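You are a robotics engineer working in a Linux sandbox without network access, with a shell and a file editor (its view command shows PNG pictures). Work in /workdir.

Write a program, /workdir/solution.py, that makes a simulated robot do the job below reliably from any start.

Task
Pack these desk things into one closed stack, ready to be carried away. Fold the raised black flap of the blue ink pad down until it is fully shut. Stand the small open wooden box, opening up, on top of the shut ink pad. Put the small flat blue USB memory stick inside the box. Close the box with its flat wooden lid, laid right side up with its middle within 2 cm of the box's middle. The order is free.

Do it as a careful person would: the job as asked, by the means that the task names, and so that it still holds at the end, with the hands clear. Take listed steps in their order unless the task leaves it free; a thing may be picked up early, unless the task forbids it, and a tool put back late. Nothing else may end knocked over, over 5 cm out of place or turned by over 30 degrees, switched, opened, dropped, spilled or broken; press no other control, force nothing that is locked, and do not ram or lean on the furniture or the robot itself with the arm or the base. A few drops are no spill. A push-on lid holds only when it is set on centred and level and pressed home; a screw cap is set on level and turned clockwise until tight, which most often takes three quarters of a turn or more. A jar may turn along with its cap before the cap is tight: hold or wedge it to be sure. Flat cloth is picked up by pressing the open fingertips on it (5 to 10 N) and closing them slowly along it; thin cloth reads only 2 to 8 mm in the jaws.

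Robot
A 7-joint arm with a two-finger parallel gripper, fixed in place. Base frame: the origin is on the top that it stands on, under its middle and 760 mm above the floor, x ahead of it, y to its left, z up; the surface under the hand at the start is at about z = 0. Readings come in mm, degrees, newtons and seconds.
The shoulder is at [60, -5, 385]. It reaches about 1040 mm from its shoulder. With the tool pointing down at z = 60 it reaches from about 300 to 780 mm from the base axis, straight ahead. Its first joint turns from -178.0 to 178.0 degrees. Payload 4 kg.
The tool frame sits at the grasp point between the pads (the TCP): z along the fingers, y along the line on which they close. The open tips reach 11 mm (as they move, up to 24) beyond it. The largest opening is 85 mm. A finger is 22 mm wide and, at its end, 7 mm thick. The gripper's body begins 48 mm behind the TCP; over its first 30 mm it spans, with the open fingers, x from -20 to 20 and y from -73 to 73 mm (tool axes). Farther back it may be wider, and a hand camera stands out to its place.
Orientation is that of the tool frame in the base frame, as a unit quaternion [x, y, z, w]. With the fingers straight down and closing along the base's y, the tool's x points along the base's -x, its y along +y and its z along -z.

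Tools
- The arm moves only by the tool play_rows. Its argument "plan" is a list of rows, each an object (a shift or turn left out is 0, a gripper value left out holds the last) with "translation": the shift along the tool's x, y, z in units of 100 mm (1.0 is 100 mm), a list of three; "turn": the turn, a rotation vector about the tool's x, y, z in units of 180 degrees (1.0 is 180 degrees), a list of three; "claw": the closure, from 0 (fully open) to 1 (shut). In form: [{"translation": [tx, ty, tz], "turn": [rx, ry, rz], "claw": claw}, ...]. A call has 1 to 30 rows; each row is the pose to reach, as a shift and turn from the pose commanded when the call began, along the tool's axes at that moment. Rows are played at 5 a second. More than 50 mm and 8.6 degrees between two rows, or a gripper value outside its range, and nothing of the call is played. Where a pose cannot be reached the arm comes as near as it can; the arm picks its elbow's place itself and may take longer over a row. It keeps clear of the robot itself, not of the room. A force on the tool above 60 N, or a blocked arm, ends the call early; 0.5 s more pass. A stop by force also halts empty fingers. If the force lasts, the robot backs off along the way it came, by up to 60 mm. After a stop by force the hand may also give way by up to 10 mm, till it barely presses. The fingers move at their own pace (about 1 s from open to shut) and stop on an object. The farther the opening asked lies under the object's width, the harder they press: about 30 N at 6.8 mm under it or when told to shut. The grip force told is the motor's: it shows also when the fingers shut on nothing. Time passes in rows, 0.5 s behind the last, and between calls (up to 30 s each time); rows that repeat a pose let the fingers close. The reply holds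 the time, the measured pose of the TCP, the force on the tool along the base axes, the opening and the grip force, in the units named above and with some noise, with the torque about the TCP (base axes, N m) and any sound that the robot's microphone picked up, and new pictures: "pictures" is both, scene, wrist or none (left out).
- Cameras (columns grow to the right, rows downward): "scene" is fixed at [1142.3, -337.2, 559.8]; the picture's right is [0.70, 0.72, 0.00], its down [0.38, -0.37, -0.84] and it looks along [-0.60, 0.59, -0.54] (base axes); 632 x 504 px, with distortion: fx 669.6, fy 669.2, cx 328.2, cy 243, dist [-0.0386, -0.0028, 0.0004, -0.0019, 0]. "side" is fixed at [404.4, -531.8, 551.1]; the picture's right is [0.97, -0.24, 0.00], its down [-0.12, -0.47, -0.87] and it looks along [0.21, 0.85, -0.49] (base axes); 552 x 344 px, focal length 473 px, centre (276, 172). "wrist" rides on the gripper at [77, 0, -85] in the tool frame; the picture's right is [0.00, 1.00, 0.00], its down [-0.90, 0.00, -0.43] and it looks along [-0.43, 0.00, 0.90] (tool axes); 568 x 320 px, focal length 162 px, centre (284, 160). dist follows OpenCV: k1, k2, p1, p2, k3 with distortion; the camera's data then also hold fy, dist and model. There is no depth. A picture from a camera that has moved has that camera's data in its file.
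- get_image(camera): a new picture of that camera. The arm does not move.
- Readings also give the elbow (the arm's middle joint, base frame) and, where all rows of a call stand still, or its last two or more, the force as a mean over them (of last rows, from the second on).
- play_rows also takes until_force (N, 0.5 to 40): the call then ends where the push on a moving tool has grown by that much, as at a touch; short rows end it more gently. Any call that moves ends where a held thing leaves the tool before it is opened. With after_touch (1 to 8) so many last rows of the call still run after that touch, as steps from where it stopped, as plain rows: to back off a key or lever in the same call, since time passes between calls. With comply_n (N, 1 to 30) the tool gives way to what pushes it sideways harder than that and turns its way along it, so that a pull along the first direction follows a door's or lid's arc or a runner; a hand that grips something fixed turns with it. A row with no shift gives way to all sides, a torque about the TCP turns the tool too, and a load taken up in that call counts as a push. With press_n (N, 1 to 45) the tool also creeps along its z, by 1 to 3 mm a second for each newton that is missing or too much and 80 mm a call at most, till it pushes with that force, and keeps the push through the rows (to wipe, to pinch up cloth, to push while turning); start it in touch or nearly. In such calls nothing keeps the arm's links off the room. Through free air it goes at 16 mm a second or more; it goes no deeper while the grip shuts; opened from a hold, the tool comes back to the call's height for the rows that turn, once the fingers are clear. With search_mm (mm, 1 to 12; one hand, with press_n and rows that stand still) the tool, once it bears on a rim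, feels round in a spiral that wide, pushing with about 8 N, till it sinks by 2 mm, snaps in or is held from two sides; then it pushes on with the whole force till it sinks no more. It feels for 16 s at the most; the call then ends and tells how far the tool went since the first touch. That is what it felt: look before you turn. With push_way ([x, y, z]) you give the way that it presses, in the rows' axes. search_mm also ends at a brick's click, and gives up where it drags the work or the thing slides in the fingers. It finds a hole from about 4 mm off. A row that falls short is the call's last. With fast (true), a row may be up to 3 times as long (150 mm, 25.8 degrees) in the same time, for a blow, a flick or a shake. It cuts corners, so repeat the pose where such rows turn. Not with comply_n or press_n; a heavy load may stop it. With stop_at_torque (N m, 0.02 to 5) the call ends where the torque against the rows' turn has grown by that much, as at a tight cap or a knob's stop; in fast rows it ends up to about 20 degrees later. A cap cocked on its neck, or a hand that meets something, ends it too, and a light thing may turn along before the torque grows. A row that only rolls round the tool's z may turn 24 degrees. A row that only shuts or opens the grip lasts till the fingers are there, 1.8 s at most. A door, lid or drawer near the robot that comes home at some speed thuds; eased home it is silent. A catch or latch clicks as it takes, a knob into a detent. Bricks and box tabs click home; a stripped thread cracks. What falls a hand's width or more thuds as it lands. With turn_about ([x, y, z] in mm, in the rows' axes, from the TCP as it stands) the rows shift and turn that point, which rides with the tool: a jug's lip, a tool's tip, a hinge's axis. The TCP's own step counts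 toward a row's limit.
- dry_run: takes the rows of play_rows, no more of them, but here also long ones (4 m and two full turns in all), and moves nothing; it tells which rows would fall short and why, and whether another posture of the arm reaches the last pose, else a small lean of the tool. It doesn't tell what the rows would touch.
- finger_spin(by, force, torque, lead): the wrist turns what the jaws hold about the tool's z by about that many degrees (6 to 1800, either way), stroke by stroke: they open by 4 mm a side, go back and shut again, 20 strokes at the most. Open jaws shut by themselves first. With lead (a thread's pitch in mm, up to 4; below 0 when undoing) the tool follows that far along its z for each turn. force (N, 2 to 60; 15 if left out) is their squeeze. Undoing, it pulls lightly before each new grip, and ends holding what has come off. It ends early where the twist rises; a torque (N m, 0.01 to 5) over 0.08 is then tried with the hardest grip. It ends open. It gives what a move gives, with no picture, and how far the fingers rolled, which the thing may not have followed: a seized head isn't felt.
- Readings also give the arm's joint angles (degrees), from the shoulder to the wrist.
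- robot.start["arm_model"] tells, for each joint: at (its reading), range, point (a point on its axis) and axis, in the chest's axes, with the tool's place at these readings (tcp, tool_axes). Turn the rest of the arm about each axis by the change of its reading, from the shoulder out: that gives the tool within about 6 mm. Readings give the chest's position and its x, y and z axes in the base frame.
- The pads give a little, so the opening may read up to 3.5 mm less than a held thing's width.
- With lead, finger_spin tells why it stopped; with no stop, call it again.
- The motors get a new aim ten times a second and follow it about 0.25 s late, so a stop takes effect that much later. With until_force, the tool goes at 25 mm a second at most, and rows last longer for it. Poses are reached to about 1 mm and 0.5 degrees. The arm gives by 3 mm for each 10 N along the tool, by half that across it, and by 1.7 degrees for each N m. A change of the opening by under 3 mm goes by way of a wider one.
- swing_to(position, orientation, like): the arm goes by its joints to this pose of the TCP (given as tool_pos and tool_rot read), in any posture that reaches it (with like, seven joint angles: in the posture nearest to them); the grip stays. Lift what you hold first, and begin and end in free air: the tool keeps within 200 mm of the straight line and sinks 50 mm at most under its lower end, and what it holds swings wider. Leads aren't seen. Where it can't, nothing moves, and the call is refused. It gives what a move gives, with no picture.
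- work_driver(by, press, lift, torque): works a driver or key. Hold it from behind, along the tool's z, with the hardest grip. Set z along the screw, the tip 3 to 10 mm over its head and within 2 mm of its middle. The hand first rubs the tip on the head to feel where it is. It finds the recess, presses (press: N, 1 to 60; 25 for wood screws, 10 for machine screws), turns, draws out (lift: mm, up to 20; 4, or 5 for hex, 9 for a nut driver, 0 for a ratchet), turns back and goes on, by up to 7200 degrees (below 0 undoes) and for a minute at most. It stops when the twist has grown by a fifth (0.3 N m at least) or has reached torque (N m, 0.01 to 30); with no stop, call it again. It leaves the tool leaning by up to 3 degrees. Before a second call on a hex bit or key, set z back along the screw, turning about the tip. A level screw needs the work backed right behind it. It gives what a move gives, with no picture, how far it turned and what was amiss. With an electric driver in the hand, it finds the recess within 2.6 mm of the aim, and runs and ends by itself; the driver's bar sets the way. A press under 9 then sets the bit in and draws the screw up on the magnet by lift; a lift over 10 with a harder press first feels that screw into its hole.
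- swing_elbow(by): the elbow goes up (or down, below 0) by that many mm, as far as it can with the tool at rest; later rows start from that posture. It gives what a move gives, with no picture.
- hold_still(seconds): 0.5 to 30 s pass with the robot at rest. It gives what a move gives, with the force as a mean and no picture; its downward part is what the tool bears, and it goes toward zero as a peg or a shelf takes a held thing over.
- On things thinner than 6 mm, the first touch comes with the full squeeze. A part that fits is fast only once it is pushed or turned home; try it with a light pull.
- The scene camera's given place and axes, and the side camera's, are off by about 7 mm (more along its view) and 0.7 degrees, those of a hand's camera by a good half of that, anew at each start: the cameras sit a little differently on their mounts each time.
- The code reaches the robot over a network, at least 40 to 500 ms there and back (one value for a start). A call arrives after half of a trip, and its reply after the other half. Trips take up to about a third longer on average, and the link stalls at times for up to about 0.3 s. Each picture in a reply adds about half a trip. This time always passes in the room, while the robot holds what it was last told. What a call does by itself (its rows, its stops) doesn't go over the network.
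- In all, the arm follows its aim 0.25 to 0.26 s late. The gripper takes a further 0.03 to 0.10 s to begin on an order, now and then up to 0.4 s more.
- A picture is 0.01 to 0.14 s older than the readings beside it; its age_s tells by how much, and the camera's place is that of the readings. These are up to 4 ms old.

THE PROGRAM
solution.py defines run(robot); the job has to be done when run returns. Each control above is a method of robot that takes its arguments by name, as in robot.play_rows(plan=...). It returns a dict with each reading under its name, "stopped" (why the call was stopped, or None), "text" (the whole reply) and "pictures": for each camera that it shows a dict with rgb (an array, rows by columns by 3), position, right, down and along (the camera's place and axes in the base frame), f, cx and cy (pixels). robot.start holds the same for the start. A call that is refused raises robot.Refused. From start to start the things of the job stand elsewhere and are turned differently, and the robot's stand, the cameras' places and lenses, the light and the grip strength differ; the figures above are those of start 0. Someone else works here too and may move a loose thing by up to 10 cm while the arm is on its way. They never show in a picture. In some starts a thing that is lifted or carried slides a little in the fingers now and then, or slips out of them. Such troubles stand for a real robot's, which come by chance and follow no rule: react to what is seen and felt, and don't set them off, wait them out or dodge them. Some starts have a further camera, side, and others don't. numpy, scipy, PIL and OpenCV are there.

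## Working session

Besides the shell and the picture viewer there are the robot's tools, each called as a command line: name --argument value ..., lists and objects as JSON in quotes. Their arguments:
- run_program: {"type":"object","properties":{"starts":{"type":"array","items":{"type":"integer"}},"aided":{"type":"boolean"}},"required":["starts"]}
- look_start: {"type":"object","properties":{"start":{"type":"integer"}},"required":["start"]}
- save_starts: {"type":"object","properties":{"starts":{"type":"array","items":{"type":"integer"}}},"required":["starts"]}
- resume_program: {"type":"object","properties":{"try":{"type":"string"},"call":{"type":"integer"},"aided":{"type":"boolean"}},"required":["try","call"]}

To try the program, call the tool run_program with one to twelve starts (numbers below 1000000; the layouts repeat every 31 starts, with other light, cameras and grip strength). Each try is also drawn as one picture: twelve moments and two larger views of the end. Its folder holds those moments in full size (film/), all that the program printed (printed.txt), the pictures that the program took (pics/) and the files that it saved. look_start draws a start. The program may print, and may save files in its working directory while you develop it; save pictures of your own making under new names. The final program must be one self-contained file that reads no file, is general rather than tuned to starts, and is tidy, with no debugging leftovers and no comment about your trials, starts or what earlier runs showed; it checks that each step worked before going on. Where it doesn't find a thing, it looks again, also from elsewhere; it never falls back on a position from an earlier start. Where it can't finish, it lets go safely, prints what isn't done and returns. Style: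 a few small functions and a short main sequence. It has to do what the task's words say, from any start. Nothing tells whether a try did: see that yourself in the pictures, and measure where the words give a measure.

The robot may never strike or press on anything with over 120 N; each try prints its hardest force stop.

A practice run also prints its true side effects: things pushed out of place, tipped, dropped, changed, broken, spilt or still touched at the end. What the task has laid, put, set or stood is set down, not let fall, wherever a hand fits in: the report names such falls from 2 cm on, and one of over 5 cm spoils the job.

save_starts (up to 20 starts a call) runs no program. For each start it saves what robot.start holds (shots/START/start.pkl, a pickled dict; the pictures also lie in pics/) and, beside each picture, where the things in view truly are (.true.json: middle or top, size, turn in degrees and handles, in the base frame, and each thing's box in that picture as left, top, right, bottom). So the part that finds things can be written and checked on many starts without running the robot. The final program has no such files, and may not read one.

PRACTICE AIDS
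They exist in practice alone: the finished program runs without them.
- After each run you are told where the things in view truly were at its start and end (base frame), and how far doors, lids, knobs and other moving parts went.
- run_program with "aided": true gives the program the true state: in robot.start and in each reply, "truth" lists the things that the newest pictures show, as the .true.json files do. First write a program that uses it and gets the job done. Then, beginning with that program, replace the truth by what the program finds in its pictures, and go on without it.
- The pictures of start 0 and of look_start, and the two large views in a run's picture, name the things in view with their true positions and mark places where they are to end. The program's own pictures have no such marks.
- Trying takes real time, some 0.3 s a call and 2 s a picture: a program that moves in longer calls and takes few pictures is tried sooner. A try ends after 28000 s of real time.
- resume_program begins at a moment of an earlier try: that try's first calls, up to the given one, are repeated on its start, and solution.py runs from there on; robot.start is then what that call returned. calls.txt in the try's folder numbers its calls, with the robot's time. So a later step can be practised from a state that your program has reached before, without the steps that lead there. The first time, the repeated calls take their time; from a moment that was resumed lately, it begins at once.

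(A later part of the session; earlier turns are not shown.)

run_program --starts '[0,1,2,3,6,7,10,12,20,22,24,27]' --aided true

```text
start 0: the program ran to its end; ended at 112 s after 83 calls; force stops 0; side effects: none; picture: runs/007_start0/film.png
truly, at the start (base frame, mm): ink pad lid middle [646.0, 166.0, 41.0], turned to 110.1 degrees (shut 0.0, open 180.0); wooden card box middle [865.0, 193.0, 12.0], turned 145.0 degrees; ink pad middle [700.0, 173.0, 7.0], turned 97.0 degrees; blue memory stick middle [770.0, 42.0, 5.0], turned 0.0 degrees; wooden lid middle [587.0, 75.0, 4.0], turned 0.0 degrees; battery pack middle [460.0, 350.0, 28.0], turned 0.0 degrees; spray bottle trigger middle [555.0, 487.0, 180.0], turned to -0.0 degrees (shut 0.0, open 20.0); battery pack middle [450.0, 420.0, 28.0], turned 10.0 degrees; lid middle [620.0, 530.0, 210.0], turned 0.0 degrees; spray bottle middle [525.0, 495.0, 112.0], turned 165.0 degrees; battery charger middle [370.0, 400.0, 17.0], turned 0.0 degrees; keyboard middle [280.0, 185.0, 13.0], turned 1.0 degrees; water bottle middle [620.0, 530.0, 107.0], turned 0.0 degrees; orange memory stick middle [270.0, 308.0, 5.0], turned 20.0 degrees; microfibre cloth middle [727.0, 419.0, 3.0]
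truly, at the end (base frame, mm): ink pad lid middle [701.0, 173.0, 14.0], turned to -0.0 degrees (shut 0.0, open 180.0); wooden card box middle [702.0, 172.0, 28.0], turned -84.0 degrees; ink pad middle [701.0, 173.0, 7.0], turned 97.0 degrees; blue memory stick middle [702.0, 171.0, 25.0], turned 6.0 degrees; wooden lid middle [702.0, 171.0, 41.0], turned 96.0 degrees; microfibre cloth middle [727.0, 419.0, 3.0]; battery pack middle [460.0, 350.0, 28.0], turned 0.0 degrees; sponge middle [1010.0, 175.0, 16.0]; spray bottle trigger middle [555.0, 487.0, 180.0], turned to -0.0 degrees (shut 0.0, open 20.0); battery pack middle [450.0, 420.0, 28.0], turned 10.0 degrees; water bottle middle [620.0, 530.0, 107.0], turned 0.0 degrees; spray bottle middle [525.0, 495.0, 112.0], turned 165.0 degrees; lid middle [620.0, 530.0, 210.0], turned 0.0 degrees; cordless desk lamp middle [940.0, 451.0, 228.0], turned 0.0 degrees; battery charger middle [370.0, 400.0, 17.0], turned 0.0 degrees; desk mains cord middle [767.0, 587.0, 13.0]
truly, parts that move: ink pad lid turns from 0 (shut) to 180 (open) degrees: 110.1 at the start, -0 to 110.1 on the way, -0 at the end; spray bottle trigger turns from 0 (shut) to 20 (open) degrees: -0 at the start, -0 to -0 on the way, -0 at the end; desk lamp switch slides from 0 (shut) to 2 (open) mm: -0 at the start, -0 to -0 on the way, -0 at the end
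high t 6.9 p [572.2  92.3 461.1] F [0.0, -0.4, -0.1] open 85.3 0.0 q [ 11  30   2  57  -1  94 101] elbow [264.0, 31.4, 751.1] None
surveyed t 22.9 p [611.6 100.2 170.5] F [-0.1, 1.0, -0.1] open 85.3 0.1 q [  27   51   17   76    2   58 -106] elbow [351.9, 144.5, 649.6] None
press 39.9 0 0 thud
-0.0 ('ink pad', [701.0, 173.0, 7.0], 97.0, 0, [0.0, 13.0])
wooden card box cost 2.0 30 4 rel -55 reach 715
  err [ 0.2 -0.2 -0. ]
  grip 62.8 28.3
   ('wooden card box', [865.0, 192.0, 42.0], 145.0, 0, [29.0, 54.0])
!! beside None []
   ('wooden card box', [793.0, 142.0, 39.0], -91.0, 4, [25.0, 53.0]) ('ink pad', [701.0, 173.0, 7.0], 97.0, 0, [0.0, 13.0])
   ('wooden card box', [701.0, 172.0, 41.0], -84.0, 3, [27.0, 54.0]) ('ink pad', [701.0, 173.0, 7.0], 97.0, 0, [0.0, 13.0])
  down [0.2 0.1 3.9]
   ('wooden card box', [701.0, 172.0, 28.0], -84.0, 0, [16.0, 40.0]) ('ink pad', [701.0, 173.0, 7.0], 97.0, 0, [0.0, 13.0])
blue memory stick cost 0.3 0 0 rel 86 reach 712
  err [ 0.4  0.3 -0.8]
  grip 19.4 25.9
   ('blue memory stick', [770.0, 42.0, 52.0], 0.0, 90, [47.0, 57.0])
!! beside None []
   ('blue memory stick', [787.0, 124.0, 53.0], 6.0, 90, [48.0, 58.0]) ('wooden card box', [701.0, 172.0, 28.0], -84.0, 0, [16.0, 40.0])
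   ('blue memory stick', [700.0, 171.0, 52.0], 6.0, 90, [47.0, 57.0]) ('wooden card box', [701.0, 172.0, 28.0], -84.0, 0, [16.0, 40.0])
  down [ 0.7  0.1 -0.5]
   ('blue memory stick', [702.0, 171.0, 25.0], 6.0, 90, [20.0, 30.0]) ('wooden card box', [701.0, 172.0, 28.0], -84.0, 0, [16.0, 40.0])
wooden lid cost 0.2 0 0 rel -8 reach 535
  err [ 0.1  0.9 -0.4]
  grip 62.2 27.1
   ('wooden lid', [587.0, 75.0, 51.0], 0.0, 1, [46.0, 55.0])
   ('wooden lid', [621.0, 117.0, 51.0], 96.0, 0, [46.0, 55.0]) ('wooden card box', [701.0, 172.0, 28.0], -84.0, 0, [16.0, 40.0])
   ('wooden lid', [701.0, 171.0, 51.0], 96.0, 0, [46.0, 55.0]) ('wooden card box', [701.0, 172.0, 28.0], -84.0, 0, [16.0, 40.0])
  down [ 1.  -0.4  0.8]
   ('wooden lid', [702.0, 171.0, 41.0], 96.0, 0, [37.0, 45.0]) ('wooden card box', [702.0, 172.0, 28.0], -84.0, 0, [16.0, 40.0])

start 1: the program ran to its end; ended at 100 s after 83 calls; force stops 0; side effects: none; picture: runs/007_start1/film.png
truly, at the start (base frame, mm): ink pad lid middle [682.0, 139.0, 1.0], turned to 110.1 degrees (shut 0.0, open 180.0); wooden card box middle [478.0, 79.0, -28.0], turned -13.0 degrees; ink pad middle [628.0, 147.0, -33.0], turned -98.0 degrees; blue memory stick middle [480.0, 308.0, -35.0], turned -180.0 degrees; wooden lid middle [553.0, 336.0, -36.0], turned -180.0 degrees; sponge middle [240.0, 175.0, -24.0]
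truly, at the end (base frame, mm): ink pad lid middle [628.0, 147.0, -26.0], turned to -0.0 degrees (shut 0.0, open 180.0); wooden card box middle [629.0, 148.0, -12.0], turned 82.0 degrees; ink pad middle [628.0, 147.0, -33.0], turned -98.0 degrees; blue memory stick middle [629.0, 147.0, -15.0], turned 172.0 degrees; wooden lid middle [629.0, 147.0, 1.0], turned -99.0 degrees; battery pack middle [790.0, 0.0, -12.0], turned -180.0 degrees; microfibre cloth middle [523.0, -69.0, -37.0]; battery pack middle [800.0, -70.0, -12.0], turned -170.0 degrees; spray bottle trigger middle [695.0, -137.0, 140.0], turned to -0.0 degrees (shut 0.0, open 20.0); spray bottle middle [725.0, -145.0, 72.0], turned -15.0 degrees; water bottle middle [630.0, -180.0, 67.0], turned -180.0 degrees; battery charger middle [880.0, -50.0, -23.0], turned 180.0 degrees; lid middle [630.0, -180.0, 170.0], turned 180.0 degrees; keyboard middle [970.0, 165.0, -27.0], turned -179.0 degrees; orange memory stick middle [980.0, 42.0, -35.0], turned -160.0 degrees; sponge middle [240.0, 175.0, -24.0]
truly, parts that move: ink pad lid turns from 0 (shut) to 180 (open) degrees: 110.1 at the start, -0 to 110.1 on the way, -0 at the end; spray bottle trigger turns from 0 (shut) to 20 (open) degrees: -0 at the start, -0 to -0 on the way, -0 at the end; desk lamp switch slides from 0 (shut) to 2 (open) mm: -0 at the start, -0 to -0 on the way, -0 at the end
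high t 5.3 p [532.4 216.9 458.6] F [-1.0, -0.1, -0.4] open 85.1 0.0 q [22 30 -6 57  3 93 98] elbow [254.0, 72.0, 751.7] None
surveyed t 19.8 p [536.9 216.8 172. ] F [-0.1, -0.7, 0.3] open 85.1 0.0 q [  46   47   23   85   -3   54 -103] elbow [278.8, 220.5, 668.4] None
press 39.9 0 0 thud
-0.0 ('ink pad', [628.0, 147.0, -33.0], -98.0, 0, [-40.0, -27.0])
wooden card box cost 0.1 0 0 rel -23 reach 434
  err [ 0.4  0.5 -1.4]
  grip 61.9 37.2
   ('wooden card box', [478.0, 81.0, 2.0], -13.0, 0, [-10.0, 15.0])
   ('wooden card box', [537.0, 114.0, 2.0], 82.0, 0, [-10.0, 15.0]) ('ink pad', [628.0, 147.0, -33.0], -98.0, 0, [-40.0, -27.0])
   ('wooden card box', [629.0, 146.0, 6.0], 82.0, 0, [-6.0, 18.0]) ('ink pad', [628.0, 147.0, -33.0], -98.0, 0, [-40.0, -27.0])
  down [ 0.   0.1 -0.8]
   ('wooden card box', [628.0, 147.0, -12.0], 82.0, 0, [-24.0, 0.0]) ('ink pad', [628.0, 147.0, -33.0], -98.0, 0, [-40.0, -27.0])
blue memory stick cost 0.1 0 0 rel 53 reach 528
  err [-0.2  1.4 -0.4]
  grip 18.8 41.2
   ('blue memory stick', [481.0, 309.0, 11.0], 180.0, 90, [6.0, 16.0])
   ('blue memory stick', [537.0, 110.0, 13.0], 172.0, 90, [9.0, 18.0]) ('wooden card box', [628.0, 147.0, -12.0], 82.0, 0, [-24.0, 0.0])
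   ('blue memory stick', [628.0, 147.0, 12.0], 172.0, 90, [7.0, 17.0]) ('wooden card box', [628.0, 147.0, -12.0], 82.0, 0, [-24.0, 0.0])
  down [1.  1.3 0.4]
   ('blue memory stick', [629.0, 147.0, -15.0], 172.0, 90, [-20.0, -10.0]) ('wooden card box', [628.0, 148.0, -12.0], 82.0, 0, [-24.0, 0.0])
wooden lid cost 0.1 0 0 rel -34 reach 599
  err [-0.5  0.5  0.3]
  grip 62.5 36.1
   ('wooden lid', [547.0, 335.0, 10.0], 179.0, 0, [6.0, 14.0])
   ('wooden lid', [538.0, 114.0, 13.0], -99.0, 0, [8.0, 17.0]) ('wooden card box', [628.0, 148.0, -12.0], 82.0, 0, [-24.0, 0.0])
   ('wooden lid', [627.0, 150.0, 6.0], -99.0, 0, [2.0, 10.0]) ('wooden card box', [628.0, 148.0, -12.0], 82.0, 0, [-24.0, 0.0])
  down [ 0.9 -1.6  0.6]
   ('wooden lid', [629.0, 147.0, 1.0], -99.0, 0, [-3.0, 5.0]) ('wooden card box', [629.0, 148.0, -12.0], 82.0, 0, [-24.0, 0.0])

start 2: the program ran to its end; ended at 98 s after 101 calls; force stops 0; side effects: ink pad was pushed out of place; picture: runs/007_start2/film.png
truly, at the start (base frame, mm): ink pad lid middle [351.0, 502.0, 41.0], turned to 110.1 degrees (shut 0.0, open 180.0); wooden card box middle [395.0, 682.0, 12.0], turned -61.0 degrees; ink pad middle [303.0, 529.0, 7.0], turned -119.0 degrees; blue memory stick middle [515.0, 574.0, 5.0], turned 45.0 degrees; wooden lid middle [552.0, 467.0, 4.0], turned 45.0 degrees; spray bottle trigger middle [48.0, 737.0, 180.0], turned to -0.0 degrees (shut 0.0, open 20.0); battery pack middle [78.0, 573.0, 28.0], turned 45.0 degrees; battery pack middle [21.0, 615.0, 28.0], turned 55.0 degrees; battery charger middle [-21.0, 544.0, 17.0], turned 45.0 degrees; spray bottle middle [21.0, 721.0, 112.0], turned -150.0 degrees; lid middle [64.0, 813.0, 210.0], turned 45.0 degrees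; orange memory stick middle [-27.0, 409.0, 5.0], turned 65.0 degrees; water bottle middle [64.0, 813.0, 107.0], turned 45.0 degrees; keyboard middle [67.0, 329.0, 13.0], turned 46.0 degrees; pen middle [-155.0, 530.0, 5.0], turned 62.0 degrees; battery charger lead middle [-134.0, 659.0, -17.0]
truly, at the end (base frame, mm): ink pad lid middle [351.0, 449.0, 14.0], turned to -0.0 degrees (shut 0.0, open 180.0); wooden card box middle [351.0, 450.0, 28.0], turned -117.0 degrees; ink pad middle [351.0, 449.0, 7.0], turned -118.0 degrees; blue memory stick middle [350.0, 448.0, 25.0], turned -28.0 degrees; wooden lid middle [353.0, 452.0, 44.0], turned 59.0 degrees; battery pack middle [78.0, 573.0, 28.0], turned 45.0 degrees; keyboard middle [67.0, 329.0, 13.0], turned 46.0 degrees; battery pack middle [21.0, 615.0, 28.0], turned 55.0 degrees; orange memory stick middle [-27.0, 409.0, 5.0], turned 65.0 degrees; battery charger middle [-21.0, 544.0, 17.0], turned 45.0 degrees; microfibre cloth middle [218.0, 810.0, 3.0]; spray bottle trigger middle [48.0, 737.0, 180.0], turned to -0.0 degrees (shut 0.0, open 20.0); spray bottle middle [21.0, 721.0, 112.0], turned -150.0 degrees
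truly, parts that move: ink pad lid turns from 0 (shut) to 180 (open) degrees: 110.1 at the start, -0 to 110.1 on the way, -0 at the end; spray bottle trigger turns from 0 (shut) to 20 (open) degrees: -0 at the start, -0 to -0 on the way, -0 at the end; desk lamp switch slides from 0 (shut) to 2 (open) mm: -0 at the start, -0 to -0 on the way, -0 at the end
.0, 42.0], -118.0, 3, [28.0, 56.0]) ('ink pad', [302.0, 529.0, 7.0], -119.0, 0, [0.0, 13.0])
   ('wooden card box', [300.0, 530.0, 38.0], -118.0, 3, [24.0, 52.0]) ('ink pad', [302.0, 529.0, 7.0], -119.0, 0, [0.0, 13.0])
  down [0.6 0.3 2.3]
   ('wooden card box', [303.0, 530.0, 28.0], -119.0, 0, [16.0, 40.0]) ('ink pad', [302.0, 529.0, 7.0], -119.0, 0, [0.0, 13.0])
blue memory stick cost 0.3 0 -4 rel 83 reach 711
  err [-1.3 -1.6 -1.2]
  grip 19.1 22.5
   ('blue memory stick', [514.0, 574.0, 51.0], 45.0, 90, [46.0, 56.0])
   ('blue memory stick', [355.0, 447.0, 53.0], -30.0, 90, [47.0, 58.0]) ('wooden card box', [303.0, 530.0, 28.0], -119.0, 0, [16.0, 40.0])
   ('blue memory stick', [304.0, 533.0, 51.0], -29.0, 90, [46.0, 56.0]) ('wooden card box', [303.0, 530.0, 28.0], -119.0, 0, [16.0, 40.0])
  down [-1.8 -2.6  1. ]
   ('blue memory stick', [301.0, 528.0, 25.0], -29.0, 90, [20.0, 30.0]) ('wooden card box', [302.0, 530.0, 28.0], -119.0, 0, [16.0, 40.0])
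wooden lid cost 0.0 0 0 rel 1 reach 680
  err [-0.7 -0.9 -0.4]
  grip 61.9 22.4
   ('wooden lid', [554.0, 467.0, 52.0], 45.0, 0, [48.0, 56.0])
   ('wooden lid', [358.0, 450.0, 53.0], 61.0, 1, [48.0, 57.0]) ('wooden card box', [302.0, 530.0, 28.0], -119.0, 0, [16.0, 40.0])
!! over stopped in row 3: the held thing left the tool; the commanded pose is now the measured one ['stopped in row 3: the held thing left the tool; the commanded pose is now the measured one']
   ('wooden lid', [300.0, 534.0, 44.0], 62.0, 0, [40.0, 48.0]) ('wooden card box', [302.0, 530.0, 28.0], -119.0, 0, [16.0, 40.0])
DROPPED ('wooden lid', [300.0, 534.0, 44.0], 62.0, 0, [40.0, 48.0])
wooden lid cost 0.0 0 0 rel -3 reach 588
!! at stopped in row 3: the force on the tool changed by as much as was asked; the commanded pose now lies on the row's line, as far along as the tool got ["stopped in row 3: the force on the tool changed by as much as was asked; the commanded pose now lies on the row's line, as far along as the tool got"]
  err [ 0.6 -0.7  7.3]
  grip 72.2 26.3
   ('wooden lid', [296.0, 535.0, 92.0], 63.0, 0, [88.0, 96.0])
   ('wooden lid', [350.0, 453.0, 85.0], 63.0, 0, [80.0, 89.0]) ('wooden card box', [352.0, 450.0, 69.0], -118.0, 0, [56.0, 81.0])
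   ('wooden lid', [349.0, 452.0, 82.0], 63.0, 0, [78.0, 87.0]) ('wooden card box', [351.0, 449.0, 66.0], -118.0, 0, [54.0, 79.0])
  down [ 0.1  1.4 -9.2]
   ('wooden lid', [353.0, 452.0, 44.0], 59.0, 0, [40.0, 48.0]) ('wooden card box', [351.0, 450.0, 28.0], -117.0, 0, [16.0, 40.0])

start 3: the program ran to its end; ended at 146 s after 99 calls; force stops 0; side effects: none; picture: runs/007_start3/film.png
truly, at the start (base frame, mm): ink pad lid middle [552.0, 136.0, 41.0], turned to 110.1 degrees (shut 0.0, open 180.0); wooden card box middle [662.0, 195.0, 12.0], turned 142.0 degrees; ink pad middle [499.0, 149.0, 7.0], turned -104.0 degrees; blue memory stick middle [620.0, 92.0, 5.0], turned 0.0 degrees; wooden lid middle [537.0, 36.0, 4.0], turned 0.0 degrees; spray bottle trigger middle [405.0, 537.0, 180.0], turned to -0.0 degrees (shut 0.0, open 20.0); lid middle [470.0, 580.0, 210.0], turned 0.0 degrees; spray bottle middle [375.0, 545.0, 112.0], turned 165.0 degrees; battery pack middle [310.0, 400.0, 28.0], turned 0.0 degrees; battery pack middle [300.0, 470.0, 28.0], turned 10.0 degrees; water bottle middle [470.0, 580.0, 107.0], turned 0.0 degrees; battery charger middle [220.0, 450.0, 17.0], turned 0.0 degrees; microfibre cloth middle [577.0, 469.0, 3.0]; desk mains plug middle [580.0, 688.0, 170.0], turned 0.0 degrees; orange memory stick middle [120.0, 358.0, 5.0], turned 20.0 degrees; keyboard middle [130.0, 235.0, 13.0], turned 1.0 degrees
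truly, at the end (base frame, mm): ink pad lid middle [498.0, 149.0, 14.0], turned to -0.0 degrees (shut 0.0, open 180.0); wooden card box middle [501.0, 150.0, 28.0], turned -104.0 degrees; ink pad middle [498.0, 149.0, 7.0], turned -104.0 degrees; blue memory stick middle [502.0, 150.0, 25.0], turned -14.0 degrees; wooden lid middle [501.0, 150.0, 41.0], turned 76.0 degrees; battery pack middle [310.0, 400.0, 28.0], turned 0.0 degrees; microfibre cloth middle [577.0, 469.0, 3.0]; sponge middle [860.0, 225.0, 16.0]; battery pack middle [300.0, 470.0, 28.0], turned 10.0 degrees; keyboard middle [130.0, 235.0, 13.0], turned 1.0 degrees; spray bottle trigger middle [405.0, 537.0, 180.0], turned to -0.0 degrees (shut 0.0, open 20.0); spray bottle middle [375.0, 545.0, 112.0], turned 165.0 degrees; battery charger middle [220.0, 450.0, 17.0], turned 0.0 degrees; water bottle middle [470.0, 580.0, 107.0], turned 0.0 degrees; orange memory stick middle [120.0, 358.0, 5.0], turned 20.0 degrees; lid middle [470.0, 580.0, 210.0], turned 0.0 degrees
truly, parts that move: ink pad lid turns from 0 (shut) to 180 (open) degrees: 110.1 at the start, -0 to 110.1 on the way, -0 at the end; spray bottle trigger turns from 0 (shut) to 20 (open) degrees: -0 at the start, -0 to -0 on the way, -0 at the end; desk lamp switch slides from 0 (shut) to 2 (open) mm: -0 at the start, -0 to -0 on the way, -0 at the end
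one
surveyed t 25.4 p [578.6 117.4 169.5] F [0.0, -1.0, -0.9] open 85.3 0.0 q [  31   48   18   83    2   54 -107] elbow [331.7, 159.0, 666.6] None
press 39.8 0 0 None
-0.0 ('ink pad', [498.0, 149.0, 7.0], -104.0, 0, [0.0, 13.0])
wooden card box cost 0.1 0 0 rel -55 reach 634
  err [-0.3  0.6  0.5]
  grip 62.1 27.3
   ('wooden card box', [663.0, 195.0, 37.0], 142.0, 0, [25.0, 49.0])
   ('wooden card box', [569.0, 85.0, 39.0], -104.0, 0, [27.0, 51.0]) ('ink pad', [498.0, 149.0, 7.0], -104.0, 0, [0.0, 13.0])
   ('wooden card box', [496.0, 150.0, 34.0], -104.0, 0, [22.0, 47.0]) ('ink pad', [498.0, 149.0, 7.0], -104.0, 0, [0.0, 13.0])
  down [ 2.4 -0.7  4.6]
   ('wooden card box', [501.0, 149.0, 28.0], -104.0, 0, [16.0, 40.0]) ('ink pad', [498.0, 149.0, 7.0], -104.0, 0, [0.0, 13.0])
blue memory stick cost 0.2 0 0 rel 80 reach 569
  err [ 0.9 -1.3  0.6]
  grip 19.0 30.0
   ('blue memory stick', [620.0, 92.0, 5.0], -1.0, 90, [0.0, 10.0])
!! beside stopped in row 1: the held thing left the tool; the commanded pose is now the measured one ['stopped in row 1: the held thing left the tool; the commanded pose is now the measured one']
   ('blue memory stick', [620.0, 92.0, 5.0], -1.0, 90, [0.0, 10.0]) ('wooden card box', [501.0, 149.0, 28.0], -104.0, 0, [16.0, 40.0])
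DROPPED ('blue memory stick', [620.0, 92.0, 5.0], -1.0, 90, [0.0, 10.0])
blue memory stick cost 0.2 0 0 rel 79 reach 569
  err [-0.3  0.3 -0.9]
  grip 19.3 28.3
   ('blue memory stick', [618.0, 92.0, 53.0], -1.0, 89, [48.0, 58.0])
   ('blue memory stick', [575.0, 85.0, 53.0], -14.0, 89, [48.0, 58.0]) ('wooden card box', [501.0, 149.0, 28.0], -104.0, 0, [16.0, 40.0])
   ('blue memory stick', [499.0, 146.0, 51.0], -14.0, 90, [46.0, 57.0]) ('wooden card box', [501.0, 149.0, 28.0], -104.0, 0, [16.0, 40.0])
  down [ 0.4  1.2 -1.1]
   ('blue memory stick', [501.0, 150.0, 25.0], -14.0, 90, [20.0, 30.0]) ('wooden card box', [501.0, 149.0, 28.0], -104.0, 0, [16.0, 40.0])
wooden lid cost 0.0 0 0 rel -4 reach 481
  err [ 0.  -0.6  0.1]
  grip 62.3 27.9
   ('wooden lid', [538.0, 36.0, 51.0], 0.0, 0, [47.0, 55.0])
   ('wooden lid', [571.0, 83.0, 50.0], 76.0, 1, [46.0, 55.0]) ('wooden card box', [501.0, 149.0, 28.0], -104.0, 0, [16.0, 40.0])
   ('wooden lid', [502.0, 148.0, 53.0], 76.0, 0, [48.0, 57.0]) ('wooden card box', [501.0, 149.0, 28.0], -104.0, 0, [16.0, 40.0])
  down [0.1 1.1 0.7]
   ('wooden lid', [501.0, 150.0, 41.0], 76.0, 0, [37.0, 45.0]) ('wooden card box', [501.0, 150.0, 28.0], -104.0, 0, [16.0, 40.0])

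start 6: the program ran to its end; ended at 95 s after 83 calls; force stops 0; side effects: ink pad was pushed out of place; keyboard was pushed out of place; picture: runs/007_start6/film.png
truly, at the start (base frame, mm): ink pad lid middle [646.0, 232.0, 1.0], turned to 110.1 degrees (shut 0.0, open 180.0); wooden card box middle [483.0, 151.0, -28.0], turned -149.0 degrees; ink pad middle [669.0, 182.0, -33.0], turned 24.0 degrees; blue memory stick middle [480.0, 308.0, -35.0], turned 180.0 degrees; wooden lid middle [707.0, 283.0, -36.0], turned 180.0 degrees; cordless desk lamp middle [310.0, -101.0, 188.0], turned 180.0 degrees; lid middle [630.0, -180.0, 170.0], turned 180.0 degrees; microfibre cloth middle [523.0, -69.0, -37.0]; spray bottle trigger middle [695.0, -137.0, 140.0], turned to -0.0 degrees (shut 0.0, open 20.0); sponge middle [240.0, 175.0, -24.0]; desk mains plug middle [520.0, -288.0, 130.0], turned 180.0 degrees; water bottle middle [630.0, -180.0, 67.0], turned 180.0 degrees; desk lamp switch middle [263.0, -173.0, -18.0], slid to -0.0 (shut 0.0, open 2.0)
truly, at the end (base frame, mm): ink pad lid middle [727.0, -9.0, 5.0], turned to 93.2 degrees (shut 0.0, open 180.0); wooden card box middle [693.0, -49.0, -15.0], turned 144.0 degrees; ink pad middle [692.0, -37.0, -33.0], turned -51.0 degrees; blue memory stick middle [685.0, 194.0, -35.0], turned 51.0 degrees; wooden lid middle [705.0, 70.0, -36.0], turned 135.0 degrees; battery pack middle [789.0, -2.0, -12.0], turned 174.0 degrees; battery pack middle [800.0, -70.0, -12.0], turned -170.0 degrees; spray bottle trigger middle [695.0, -137.0, 140.0], turned to -0.0 degrees (shut 0.0, open 20.0); spray bottle middle [725.0, -145.0, 72.0], turned -15.0 degrees; battery charger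 middle [880.0, -50.0, -23.0], turned 180.0 degrees; microfibre cloth middle [523.0, -69.0, -37.0]; water bottle middle [630.0, -180.0, 67.0], turned 180.0 degrees; lid middle [630.0, -180.0, 170.0], turned 180.0 degrees; orange memory stick middle [990.0, 7.0, -35.0], turned -174.0 degrees; keyboard middle [1011.0, 112.0, -27.0], turned -166.0 degrees; battery charger lead middle [879.0, -211.0, -57.0]
truly, parts that move: ink pad lid turns from 0 (shut) to 180 (open) degrees: 110.1 at the start, 93.2 to 118.6 on the way, 93.2 at the end; spray bottle trigger turns from 0 (shut) to 20 (open) degrees: -0 at the start, -0 to -0 on the way, -0 at the end; desk lamp switch slides from 0 (shut) to 2 (open) mm: -0 at the start, -0 to -0 on the way, -0 at the end
high t 5.3 p [539.2 210.6 458.3] F [0.4, 0.2, 0.5] open 85.1 0.0 q [  9  33 -32  56  17  95  89] elbow [281.4, 32.4, 737.2] None
surveyed t 18.8 p [572.2 225.2 169.8] F [0.3, 0.2, -0.6] open 85.1 0.2 q [  41   51   19   76    1   58 -105] elbow [308.4, 211.8, 647.6] None
!! arc stopped in row 2: the arm was blocked (upper arm on something outside); the commanded pose is now the measured one ['hardest press of base, trunk or arm so far: 70 N', 'stops so far: 1', 'stopped in row 2: the arm was blocked (upper arm on something outside); the commanded pose is now the measured one']
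press 94.9 0 0 None
110.1 ('ink pad', [669.0, 182.0, -33.0], 24.0, 0, [-40.0, -27.0])
wooden card box cost 0.0 0 0 rel 11 reach 457
  err [-0.3  0.2  0.2]
  grip 62.1 38.3
   ('wooden card box', [482.0, 152.0, 2.0], -149.0, 1, [-11.0, 15.0])
   ('wooden card box', [594.0, 242.0, 2.0], -156.0, 1, [-11.0, 14.0]) ('ink pad', [692.0, 203.0, -33.0], -7.0, 0, [-40.0, -27.0])
   ('wooden card box', [691.0, 203.0, 0.0], 173.0, 0, [-12.0, 13.0]) ('ink pad', [689.0, 216.0, -33.0], -21.0, 0, [-40.0, -27.0])
  down [ 4.1  0.7 -1.8]
   ('wooden card box', [696.0, 205.0, -15.0], 173.0, 0, [-27.0, -3.0]) ('ink pad', [689.0, 216.0, -33.0], -21.0, 0, [-40.0, -27.0])
blue memory stick cost 0.0 0 0 rel 53 reach 528
  err [0.2 0.  0.3]
  grip 18.8 42.3
   ('blue memory stick', [479.0, 307.0, 12.0], 180.0, 90, [7.0, 17.0])
   ('blue memory stick', [661.0, 296.0, 10.0], 83.0, 90, [5.0, 15.0]) ('wooden card box', [700.0, 193.0, -15.0], 156.0, 0, [-27.0, -3.0])
   ('blue memory stick', [701.0, 191.0, 11.0], 66.0, 90, [6.0, 16.0]) ('wooden card box', [710.0, 94.0, -15.0], 136.0, 0, [-27.0, -3.0])
  down [ 0.8  0.8 -5.5]
   ('blue memory stick', [685.0, 194.0, -35.0], 51.0, 90, [-40.0, -30.0]) ('wooden card box', [712.0, 94.0, -15.0], 133.0, 0, [-27.0, -3.0])
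wooden lid cost 0.1 5 0 rel -41 reach 705
  err [ 1.3 -0.4 -1.8]
  grip 62.1 39.5
   ('wooden lid', [715.0, 298.0, 11.0], 164.0, 0, [7.0, 15.0])
   ('wooden lid', [744.0, 188.0, 12.0], 133.0, 0, [8.0, 17.0]) ('wooden card box', [708.0, 69.0, -15.0], 134.0, 0, [-27.0, -3.0])
   ('wooden lid', [708.0, 68.0, 10.0], 134.0, 0, [6.0, 15.0]) ('wooden card box', [693.0, -49.0, -15.0], 144.0, 0, [-27.0, -3.0])
  down [-1.8 -0.2 -8.1]
   ('wooden lid', [705.0, 70.0, -36.0], 135.0, 0, [-40.0, -32.0]) ('wooden card box', [693.0, -49.0, -15.0], 144.0, 0, [-27.0, -3.0])

start 7: the program ran to its end; ended at 119 s after 83 calls; force stops 0; side effects: none; picture: runs/007_start7/film.png
truly, at the start (base frame, mm): ink pad lid middle [586.0, 254.0, 41.0], turned to 110.1 degrees (shut 0.0, open 180.0); wooden card box middle [640.0, 300.0, 12.0], turned 0.0 degrees; ink pad middle [597.0, 200.0, 7.0], turned 11.0 degrees; blue memory stick middle [620.0, 92.0, 5.0], turned 0.0 degrees; wooden lid middle [487.0, 34.0, 4.0], turned 0.0 degrees; spray bottle trigger middle [405.0, 537.0, 180.0], turned to -0.0 degrees (shut 0.0, open 20.0); lid middle [470.0, 580.0, 210.0], turned 0.0 degrees; battery pack middle [310.0, 400.0, 28.0], turned 0.0 degrees; spray bottle middle [375.0, 545.0, 112.0], turned 165.0 degrees; water bottle middle [470.0, 580.0, 107.0], turned 0.0 degrees; battery pack middle [300.0, 470.0, 28.0], turned 10.0 degrees; microfibre cloth middle [577.0, 469.0, 3.0]; battery charger middle [220.0, 450.0, 17.0], turned 0.0 degrees; desk mains plug middle [580.0, 688.0, 170.0], turned 0.0 degrees; keyboard middle [130.0, 235.0, 13.0], turned 1.0 degrees; orange memory stick middle [120.0, 358.0, 5.0], turned 20.0 degrees
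truly, at the end (base frame, mm): ink pad lid middle [598.0, 200.0, 14.0], turned to -0.0 degrees (shut 0.0, open 180.0); wooden card box middle [598.0, 200.0, 28.0], turned 11.0 degrees; ink pad middle [598.0, 200.0, 7.0], turned 11.0 degrees; blue memory stick middle [598.0, 199.0, 25.0], turned -79.0 degrees; wooden lid middle [598.0, 200.0, 41.0], turned 11.0 degrees; sponge middle [860.0, 225.0, 16.0]; microfibre cloth middle [577.0, 469.0, 3.0]; battery pack middle [310.0, 400.0, 28.0], turned 0.0 degrees; spray bottle trigger middle [405.0, 537.0, 180.0], turned to -0.0 degrees (shut 0.0, open 20.0); cordless desk lamp middle [790.0, 501.0, 228.0], turned 0.0 degrees; water bottle middle [470.0, 580.0, 107.0], turned 0.0 degrees; battery pack middle [300.0, 470.0, 28.0], turned 10.0 degrees; lid middle [470.0, 580.0, 210.0], turned 0.0 degrees; spray bottle middle [375.0, 545.0, 112.0], turned 165.0 degrees; desk mains cord middle [617.0, 637.0, 13.0]
truly, parts that move: ink pad lid turns from 0 (shut) to 180 (open) degrees: 110.1 at the start, -0 to 110.1 on the way, -0 at the end; spray bottle trigger turns from 0 (shut) to 20 (open) degrees: -0 at the start, -0 to -0 on the way, -0 at the end
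high t 5.6 p [559.8 146.3 459.9] F [-0.6, -0.6, 0.5] open 85.3 0.0 q [ 16  30   0  57   0  94 101] elbow [263.2, 54.7, 750.1] None
surveyed t 22.6 p [584.8 155.7 169.8] F [0.7, -0.3, 1.2] open 85.3 0.1 q [  32   49   14   79    4   56 -108] elbow [337.3, 164.4, 658.5] None
press 39.7 0 0 thud
-0.0 ('ink pad', [598.0, 200.0, 7.0], 11.0, 0, [0.0, 13.0])
wooden card box cost 0.0 0 0 rel -27 reach 654
  err [ 0.  -0.9  1.1]
  grip 61.8 18.9
   ('wooden card box', [642.0, 300.0, 40.0], 0.0, 1, [27.0, 53.0])
   ('wooden card box', [536.0, 276.0, 39.0], 11.0, 0, [27.0, 52.0]) ('ink pad', [598.0, 200.0, 7.0], 11.0, 0, [0.0, 13.0])
   ('wooden card box', [599.0, 200.0, 42.0], 11.0, 1, [30.0, 55.0]) ('ink pad', [598.0, 200.0, 7.0], 11.0, 0, [0.0, 13.0])
  down [-1.5 -0.8  1.3]
   ('wooden card box', [596.0, 199.0, 28.0], 11.0, 0, [16.0, 40.0]) ('ink pad', [598.0, 200.0, 7.0], 11.0, 0, [0.0, 13.0])
blue memory stick cost 0.1 0 0 rel 80 reach 569
  err [-1.  -0.2 -0.9]
  grip 18.7 17.8
   ('blue memory stick', [620.0, 93.0, 51.0], 0.0, 90, [46.0, 56.0])
   ('blue memory stick', [568.0, 105.0, 54.0], -78.0, 90, [49.0, 58.0]) ('wooden card box', [596.0, 199.0, 28.0], 11.0, 0, [16.0, 40.0])
   ('blue memory stick', [595.0, 198.0, 52.0], -79.0, 90, [47.0, 57.0]) ('wooden card box', [596.0, 199.0, 28.0], 11.0, 0, [16.0, 40.0])
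  down [ 1.7  0.1 -0.8]
   ('blue memory stick', [598.0, 199.0, 25.0], -79.0, 90, [20.0, 30.0]) ('wooden card box', [598.0, 200.0, 28.0], 11.0, 0, [16.0, 40.0])
wooden lid cost 0.0 0 0 rel -4 reach 431
  err [-1.5  0.3  1.2]
  grip 62.3 18.3
   ('wooden lid', [487.0, 33.0, 51.0], 0.0, 0, [47.0, 55.0])
   ('wooden lid', [570.0, 109.0, 50.0], 11.0, 1, [45.0, 54.0]) ('wooden card box', [598.0, 200.0, 28.0], 11.0, 0, [16.0, 40.0])
   ('wooden lid', [603.0, 201.0, 52.0], 11.0, 0, [47.0, 56.0]) ('wooden card box', [598.0, 200.0, 28.0], 11.0, 0, [16.0, 40.0])
  down [-1.  -0.1  0.7]
   ('wooden lid', [598.0, 200.0, 41.0], 11.0, 0, [37.0, 45.0]) ('wooden card box', [598.0, 200.0, 28.0], 11.0, 0, [16.0, 40.0])

start 10: the program ran to its end; ended at 111 s after 83 calls; force stops 0; side effects: none; picture: runs/007_start10/film.png
truly, at the start (base frame, mm): ink pad lid middle [772.0, 51.0, 41.0], turned to 110.1 degrees (shut 0.0, open 180.0); wooden card box middle [833.0, 268.0, 12.0], turned -16.0 degrees; ink pad middle [724.0, 76.0, 7.0], turned -118.0 degrees; blue memory stick middle [820.0, 92.0, 5.0], turned 0.0 degrees; wooden lid middle [539.0, 21.0, 4.0], turned 0.0 degrees
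truly, at the end (base frame, mm): ink pad lid middle [723.0, 76.0, 14.0], turned to -0.0 degrees (shut 0.0, open 180.0); wooden card box middle [722.0, 77.0, 28.0], turned 62.0 degrees; ink pad middle [723.0, 76.0, 7.0], turned -118.0 degrees; blue memory stick middle [721.0, 77.0, 25.0], turned -28.0 degrees; wooden lid middle [722.0, 77.0, 41.0], turned 62.0 degrees; sponge middle [1060.0, 225.0, 16.0]; battery pack middle [510.0, 400.0, 28.0], turned 0.0 degrees; microfibre cloth middle [777.0, 469.0, 3.0]; keyboard middle [330.0, 235.0, 13.0], turned 1.0 degrees
truly, parts that move: ink pad lid turns from 0 (shut) to 180 (open) degrees: 110.1 at the start, -0 to 110.1 on the way, -0 at the end; spray bottle trigger turns from 0 (shut) to 20 (open) degrees: -0 at the start, -0 to -0 on the way, -0 at the end; desk lamp switch slides from 0 (shut) to 2 (open) mm: -0 at the start, -0 to -0 on the way, -0 at the end
high t 6.5 p [573.   86.8 461.2] F [-0.1, -0.1, -0.5] open 85.2 0.2 q [ 18  30  17  58  -8  94 -94] elbow [260.4, 60.6, 748.6] None
surveyed t 23.1 p [612.3  94.  170.3] F [0.2, 1.0, 0.9] open 85.2 0.0 q [ -3  51  -9  75  -9  59 112] elbow [383.0, -21.3, 652.0] None
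press 40.6 5 2 thud
-0.0 ('ink pad', [723.0, 76.0, 7.0], -118.0, 0, [0.0, 13.0])
wooden card box cost 1.1 25 0 rel -41 reach 713
  err [0.7 0.7 0.4]
  grip 62.1 27.4
   ('wooden card box', [833.0, 268.0, 41.0], -16.0, 1, [28.0, 53.0])
   ('wooden card box', [626.0, 76.0, 43.0], 62.0, 1, [30.0, 55.0]) ('ink pad', [723.0, 76.0, 7.0], -118.0, 0, [0.0, 13.0])
   ('wooden card box', [724.0, 75.0, 40.0], 62.0, 0, [28.0, 52.0]) ('ink pad', [723.0, 76.0, 7.0], -118.0, 0, [0.0, 13.0])
  down [-0.5  0.4  0.8]
   ('wooden card box', [722.0, 76.0, 28.0], 62.0, 0, [16.0, 40.0]) ('ink pad', [723.0, 76.0, 7.0], -118.0, 0, [0.0, 13.0])
blue memory stick cost 0.9 0 -10 rel 82 reach 710
  err [-0.1  0.  -0.2]
  grip 19.4 27.7
   ('blue memory stick', [820.0, 91.0, 52.0], 0.0, 90, [47.0, 57.0])
   ('blue memory stick', [777.0, -4.0, 48.0], -28.0, 90, [42.0, 55.0]) ('wooden card box', [722.0, 76.0, 28.0], 62.0, 0, [16.0, 40.0])
   ('blue memory stick', [720.0, 75.0, 49.0], -28.0, 90, [42.0, 55.0]) ('wooden card box', [722.0, 76.0, 28.0], 62.0, 0, [16.0, 40.0])
  down [1.2 0.4 3.2]
   ('blue memory stick', [721.0, 77.0, 25.0], -28.0, 90, [20.0, 30.0]) ('wooden card box', [722.0, 77.0, 28.0], 62.0, 0, [16.0, 40.0])
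wooden lid cost 0.0 0 0 rel -2 reach 482
  err [-0.4  0.1  0.1]
  grip 62.0 26.8
   ('wooden lid', [539.0, 21.0, 51.0], 0.0, 0, [47.0, 55.0])
   ('wooden lid', [626.0, 78.0, 50.0], 62.0, 0, [46.0, 54.0]) ('wooden card box', [722.0, 77.0, 28.0], 62.0, 0, [16.0, 40.0])
   ('wooden lid', [723.0, 78.0, 52.0], 62.0, 0, [47.0, 56.0]) ('wooden card box', [722.0, 77.0, 28.0], 62.0, 0, [16.0, 40.0])
  down [-0.1 -0.4  0.6]
   ('wooden lid', [722.0, 77.0, 41.0], 62.0, 0, [37.0, 45.0]) ('wooden card box', [722.0, 77.0, 28.0], 62.0, 0, [16.0, 40.0])

start 12: the program ran to its end; ended at 102 s after 101 calls; force stops 0; side effects: none; picture: runs/007_start12/film.png
truly, at the start (base frame, mm): ink pad lid middle [624.0, 189.0, 1.0], turned to 110.1 degrees (shut 0.0, open 180.0); wooden card box middle [533.0, 133.0, -28.0], turned 89.0 degrees; ink pad middle [668.0, 157.0, -33.0], turned 54.0 degrees; blue memory stick middle [480.0, 308.0, -35.0], turned 180.0 degrees; wooden lid middle [600.0, 385.0, -36.0], turned 180.0 degrees; desk mains plug middle [520.0, -288.0, 130.0], turned 180.0 degrees; lid middle [630.0, -180.0, 170.0], turned 180.0 degrees; water bottle middle [630.0, -180.0, 67.0], turned 180.0 degrees; spray bottle trigger middle [695.0, -137.0, 140.0], turned to -0.0 degrees (shut 0.0, open 20.0); desk mains cord middle [483.0, -237.0, -27.0]; cordless desk lamp middle [310.0, -101.0, 188.0], turned 180.0 degrees; microfibre cloth middle [523.0, -69.0, -37.0]; spray bottle middle [725.0, -145.0, 72.0], turned -15.0 degrees; desk lamp switch middle [263.0, -173.0, -18.0], slid to -0.0 (shut 0.0, open 2.0); battery pack middle [800.0, -70.0, -12.0], turned -170.0 degrees; battery pack middle [790.0, 0.0, -12.0], turned 180.0 degrees
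truly, at the end (base frame, mm): ink pad lid middle [669.0, 156.0, -26.0], turned to -0.0 degrees (shut 0.0, open 180.0); wooden card box middle [705.0, 138.0, -11.0], turned 55.0 degrees; ink pad middle [669.0, 156.0, -33.0], turned 54.0 degrees; blue memory stick middle [695.0, 146.0, -15.0], turned 146.0 degrees; wooden lid middle [612.0, 189.0, -30.0], turned -126.0 degrees; battery pack middle [790.0, 0.0, -12.0], turned 180.0 degrees; battery pack middle [800.0, -70.0, -12.0], turned -170.0 degrees; battery charger middle [880.0, -50.0, -23.0], turned 180.0 degrees; spray bottle trigger middle [695.0, -137.0, 140.0], turned to -0.0 degrees (shut 0.0, open 20.0); keyboard middle [970.0, 165.0, -27.0], turned -179.0 degrees; spray bottle middle [725.0, -145.0, 72.0], turned -15.0 degrees; microfibre cloth middle [523.0, -69.0, -37.0]; orange memory stick middle [980.0, 41.0, -35.0], turned -160.0 degrees; water bottle middle [630.0, -180.0, 67.0], turned 180.0 degrees; lid middle [630.0, -180.0, 170.0], turned 180.0 degrees; pen middle [985.0, -135.0, -35.0], turned -163.0 degrees
truly, parts that move: ink pad lid turns from 0 (shut) to 180 (open) degrees: 110.1 at the start, -0 to 110.1 on the way, -0 at the end; spray bottle trigger turns from 0 (shut) to 20 (open) degrees: -0 at the start, -0 to -0 on the way, -0 at the end; desk lamp switch slides from 0 (shut) to 2 (open) mm: -0 at the start, -0 to -0 on the way, -0 at the end
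 156.0, -33.0], 54.0, 0, [-40.0, -27.0])
  down [-0.2 -0.2  0.1]
   ('wooden card box', [669.0, 156.0, -12.0], 54.0, 0, [-24.0, 0.0]) ('ink pad', [669.0, 156.0, -33.0], 54.0, 0, [-40.0, -27.0])
blue memory stick cost 0.0 0 0 rel 53 reach 528
  err [ 0.1 -0.7 -0.9]
  grip 19.5 19.8
   ('blue memory stick', [480.0, 309.0, 11.0], -180.0, 90, [7.0, 16.0])
   ('blue memory stick', [575.0, 171.0, 10.0], 144.0, 89, [5.0, 15.0]) ('wooden card box', [669.0, 156.0, -12.0], 54.0, 0, [-24.0, 0.0])
   ('blue memory stick', [669.0, 157.0, 12.0], 144.0, 90, [7.0, 17.0]) ('wooden card box', [669.0, 156.0, -12.0], 54.0, 0, [-24.0, 0.0])
  down [-0.3  0.3  0.3]
   ('blue memory stick', [669.0, 157.0, -15.0], 144.0, 90, [-20.0, -10.0]) ('wooden card box', [669.0, 156.0, -12.0], 54.0, 0, [-24.0, 0.0])
wooden lid cost 0.0 0 0 rel -35 reach 669
  err [ 0.1 -0.9  0.2]
  grip 62.2 19.1
   ('wooden lid', [600.0, 384.0, 10.0], -180.0, 0, [5.0, 14.0])
   ('wooden lid', [574.0, 170.0, 11.0], -126.0, 0, [7.0, 15.0]) ('wooden card box', [669.0, 156.0, -12.0], 54.0, 0, [-24.0, 0.0])
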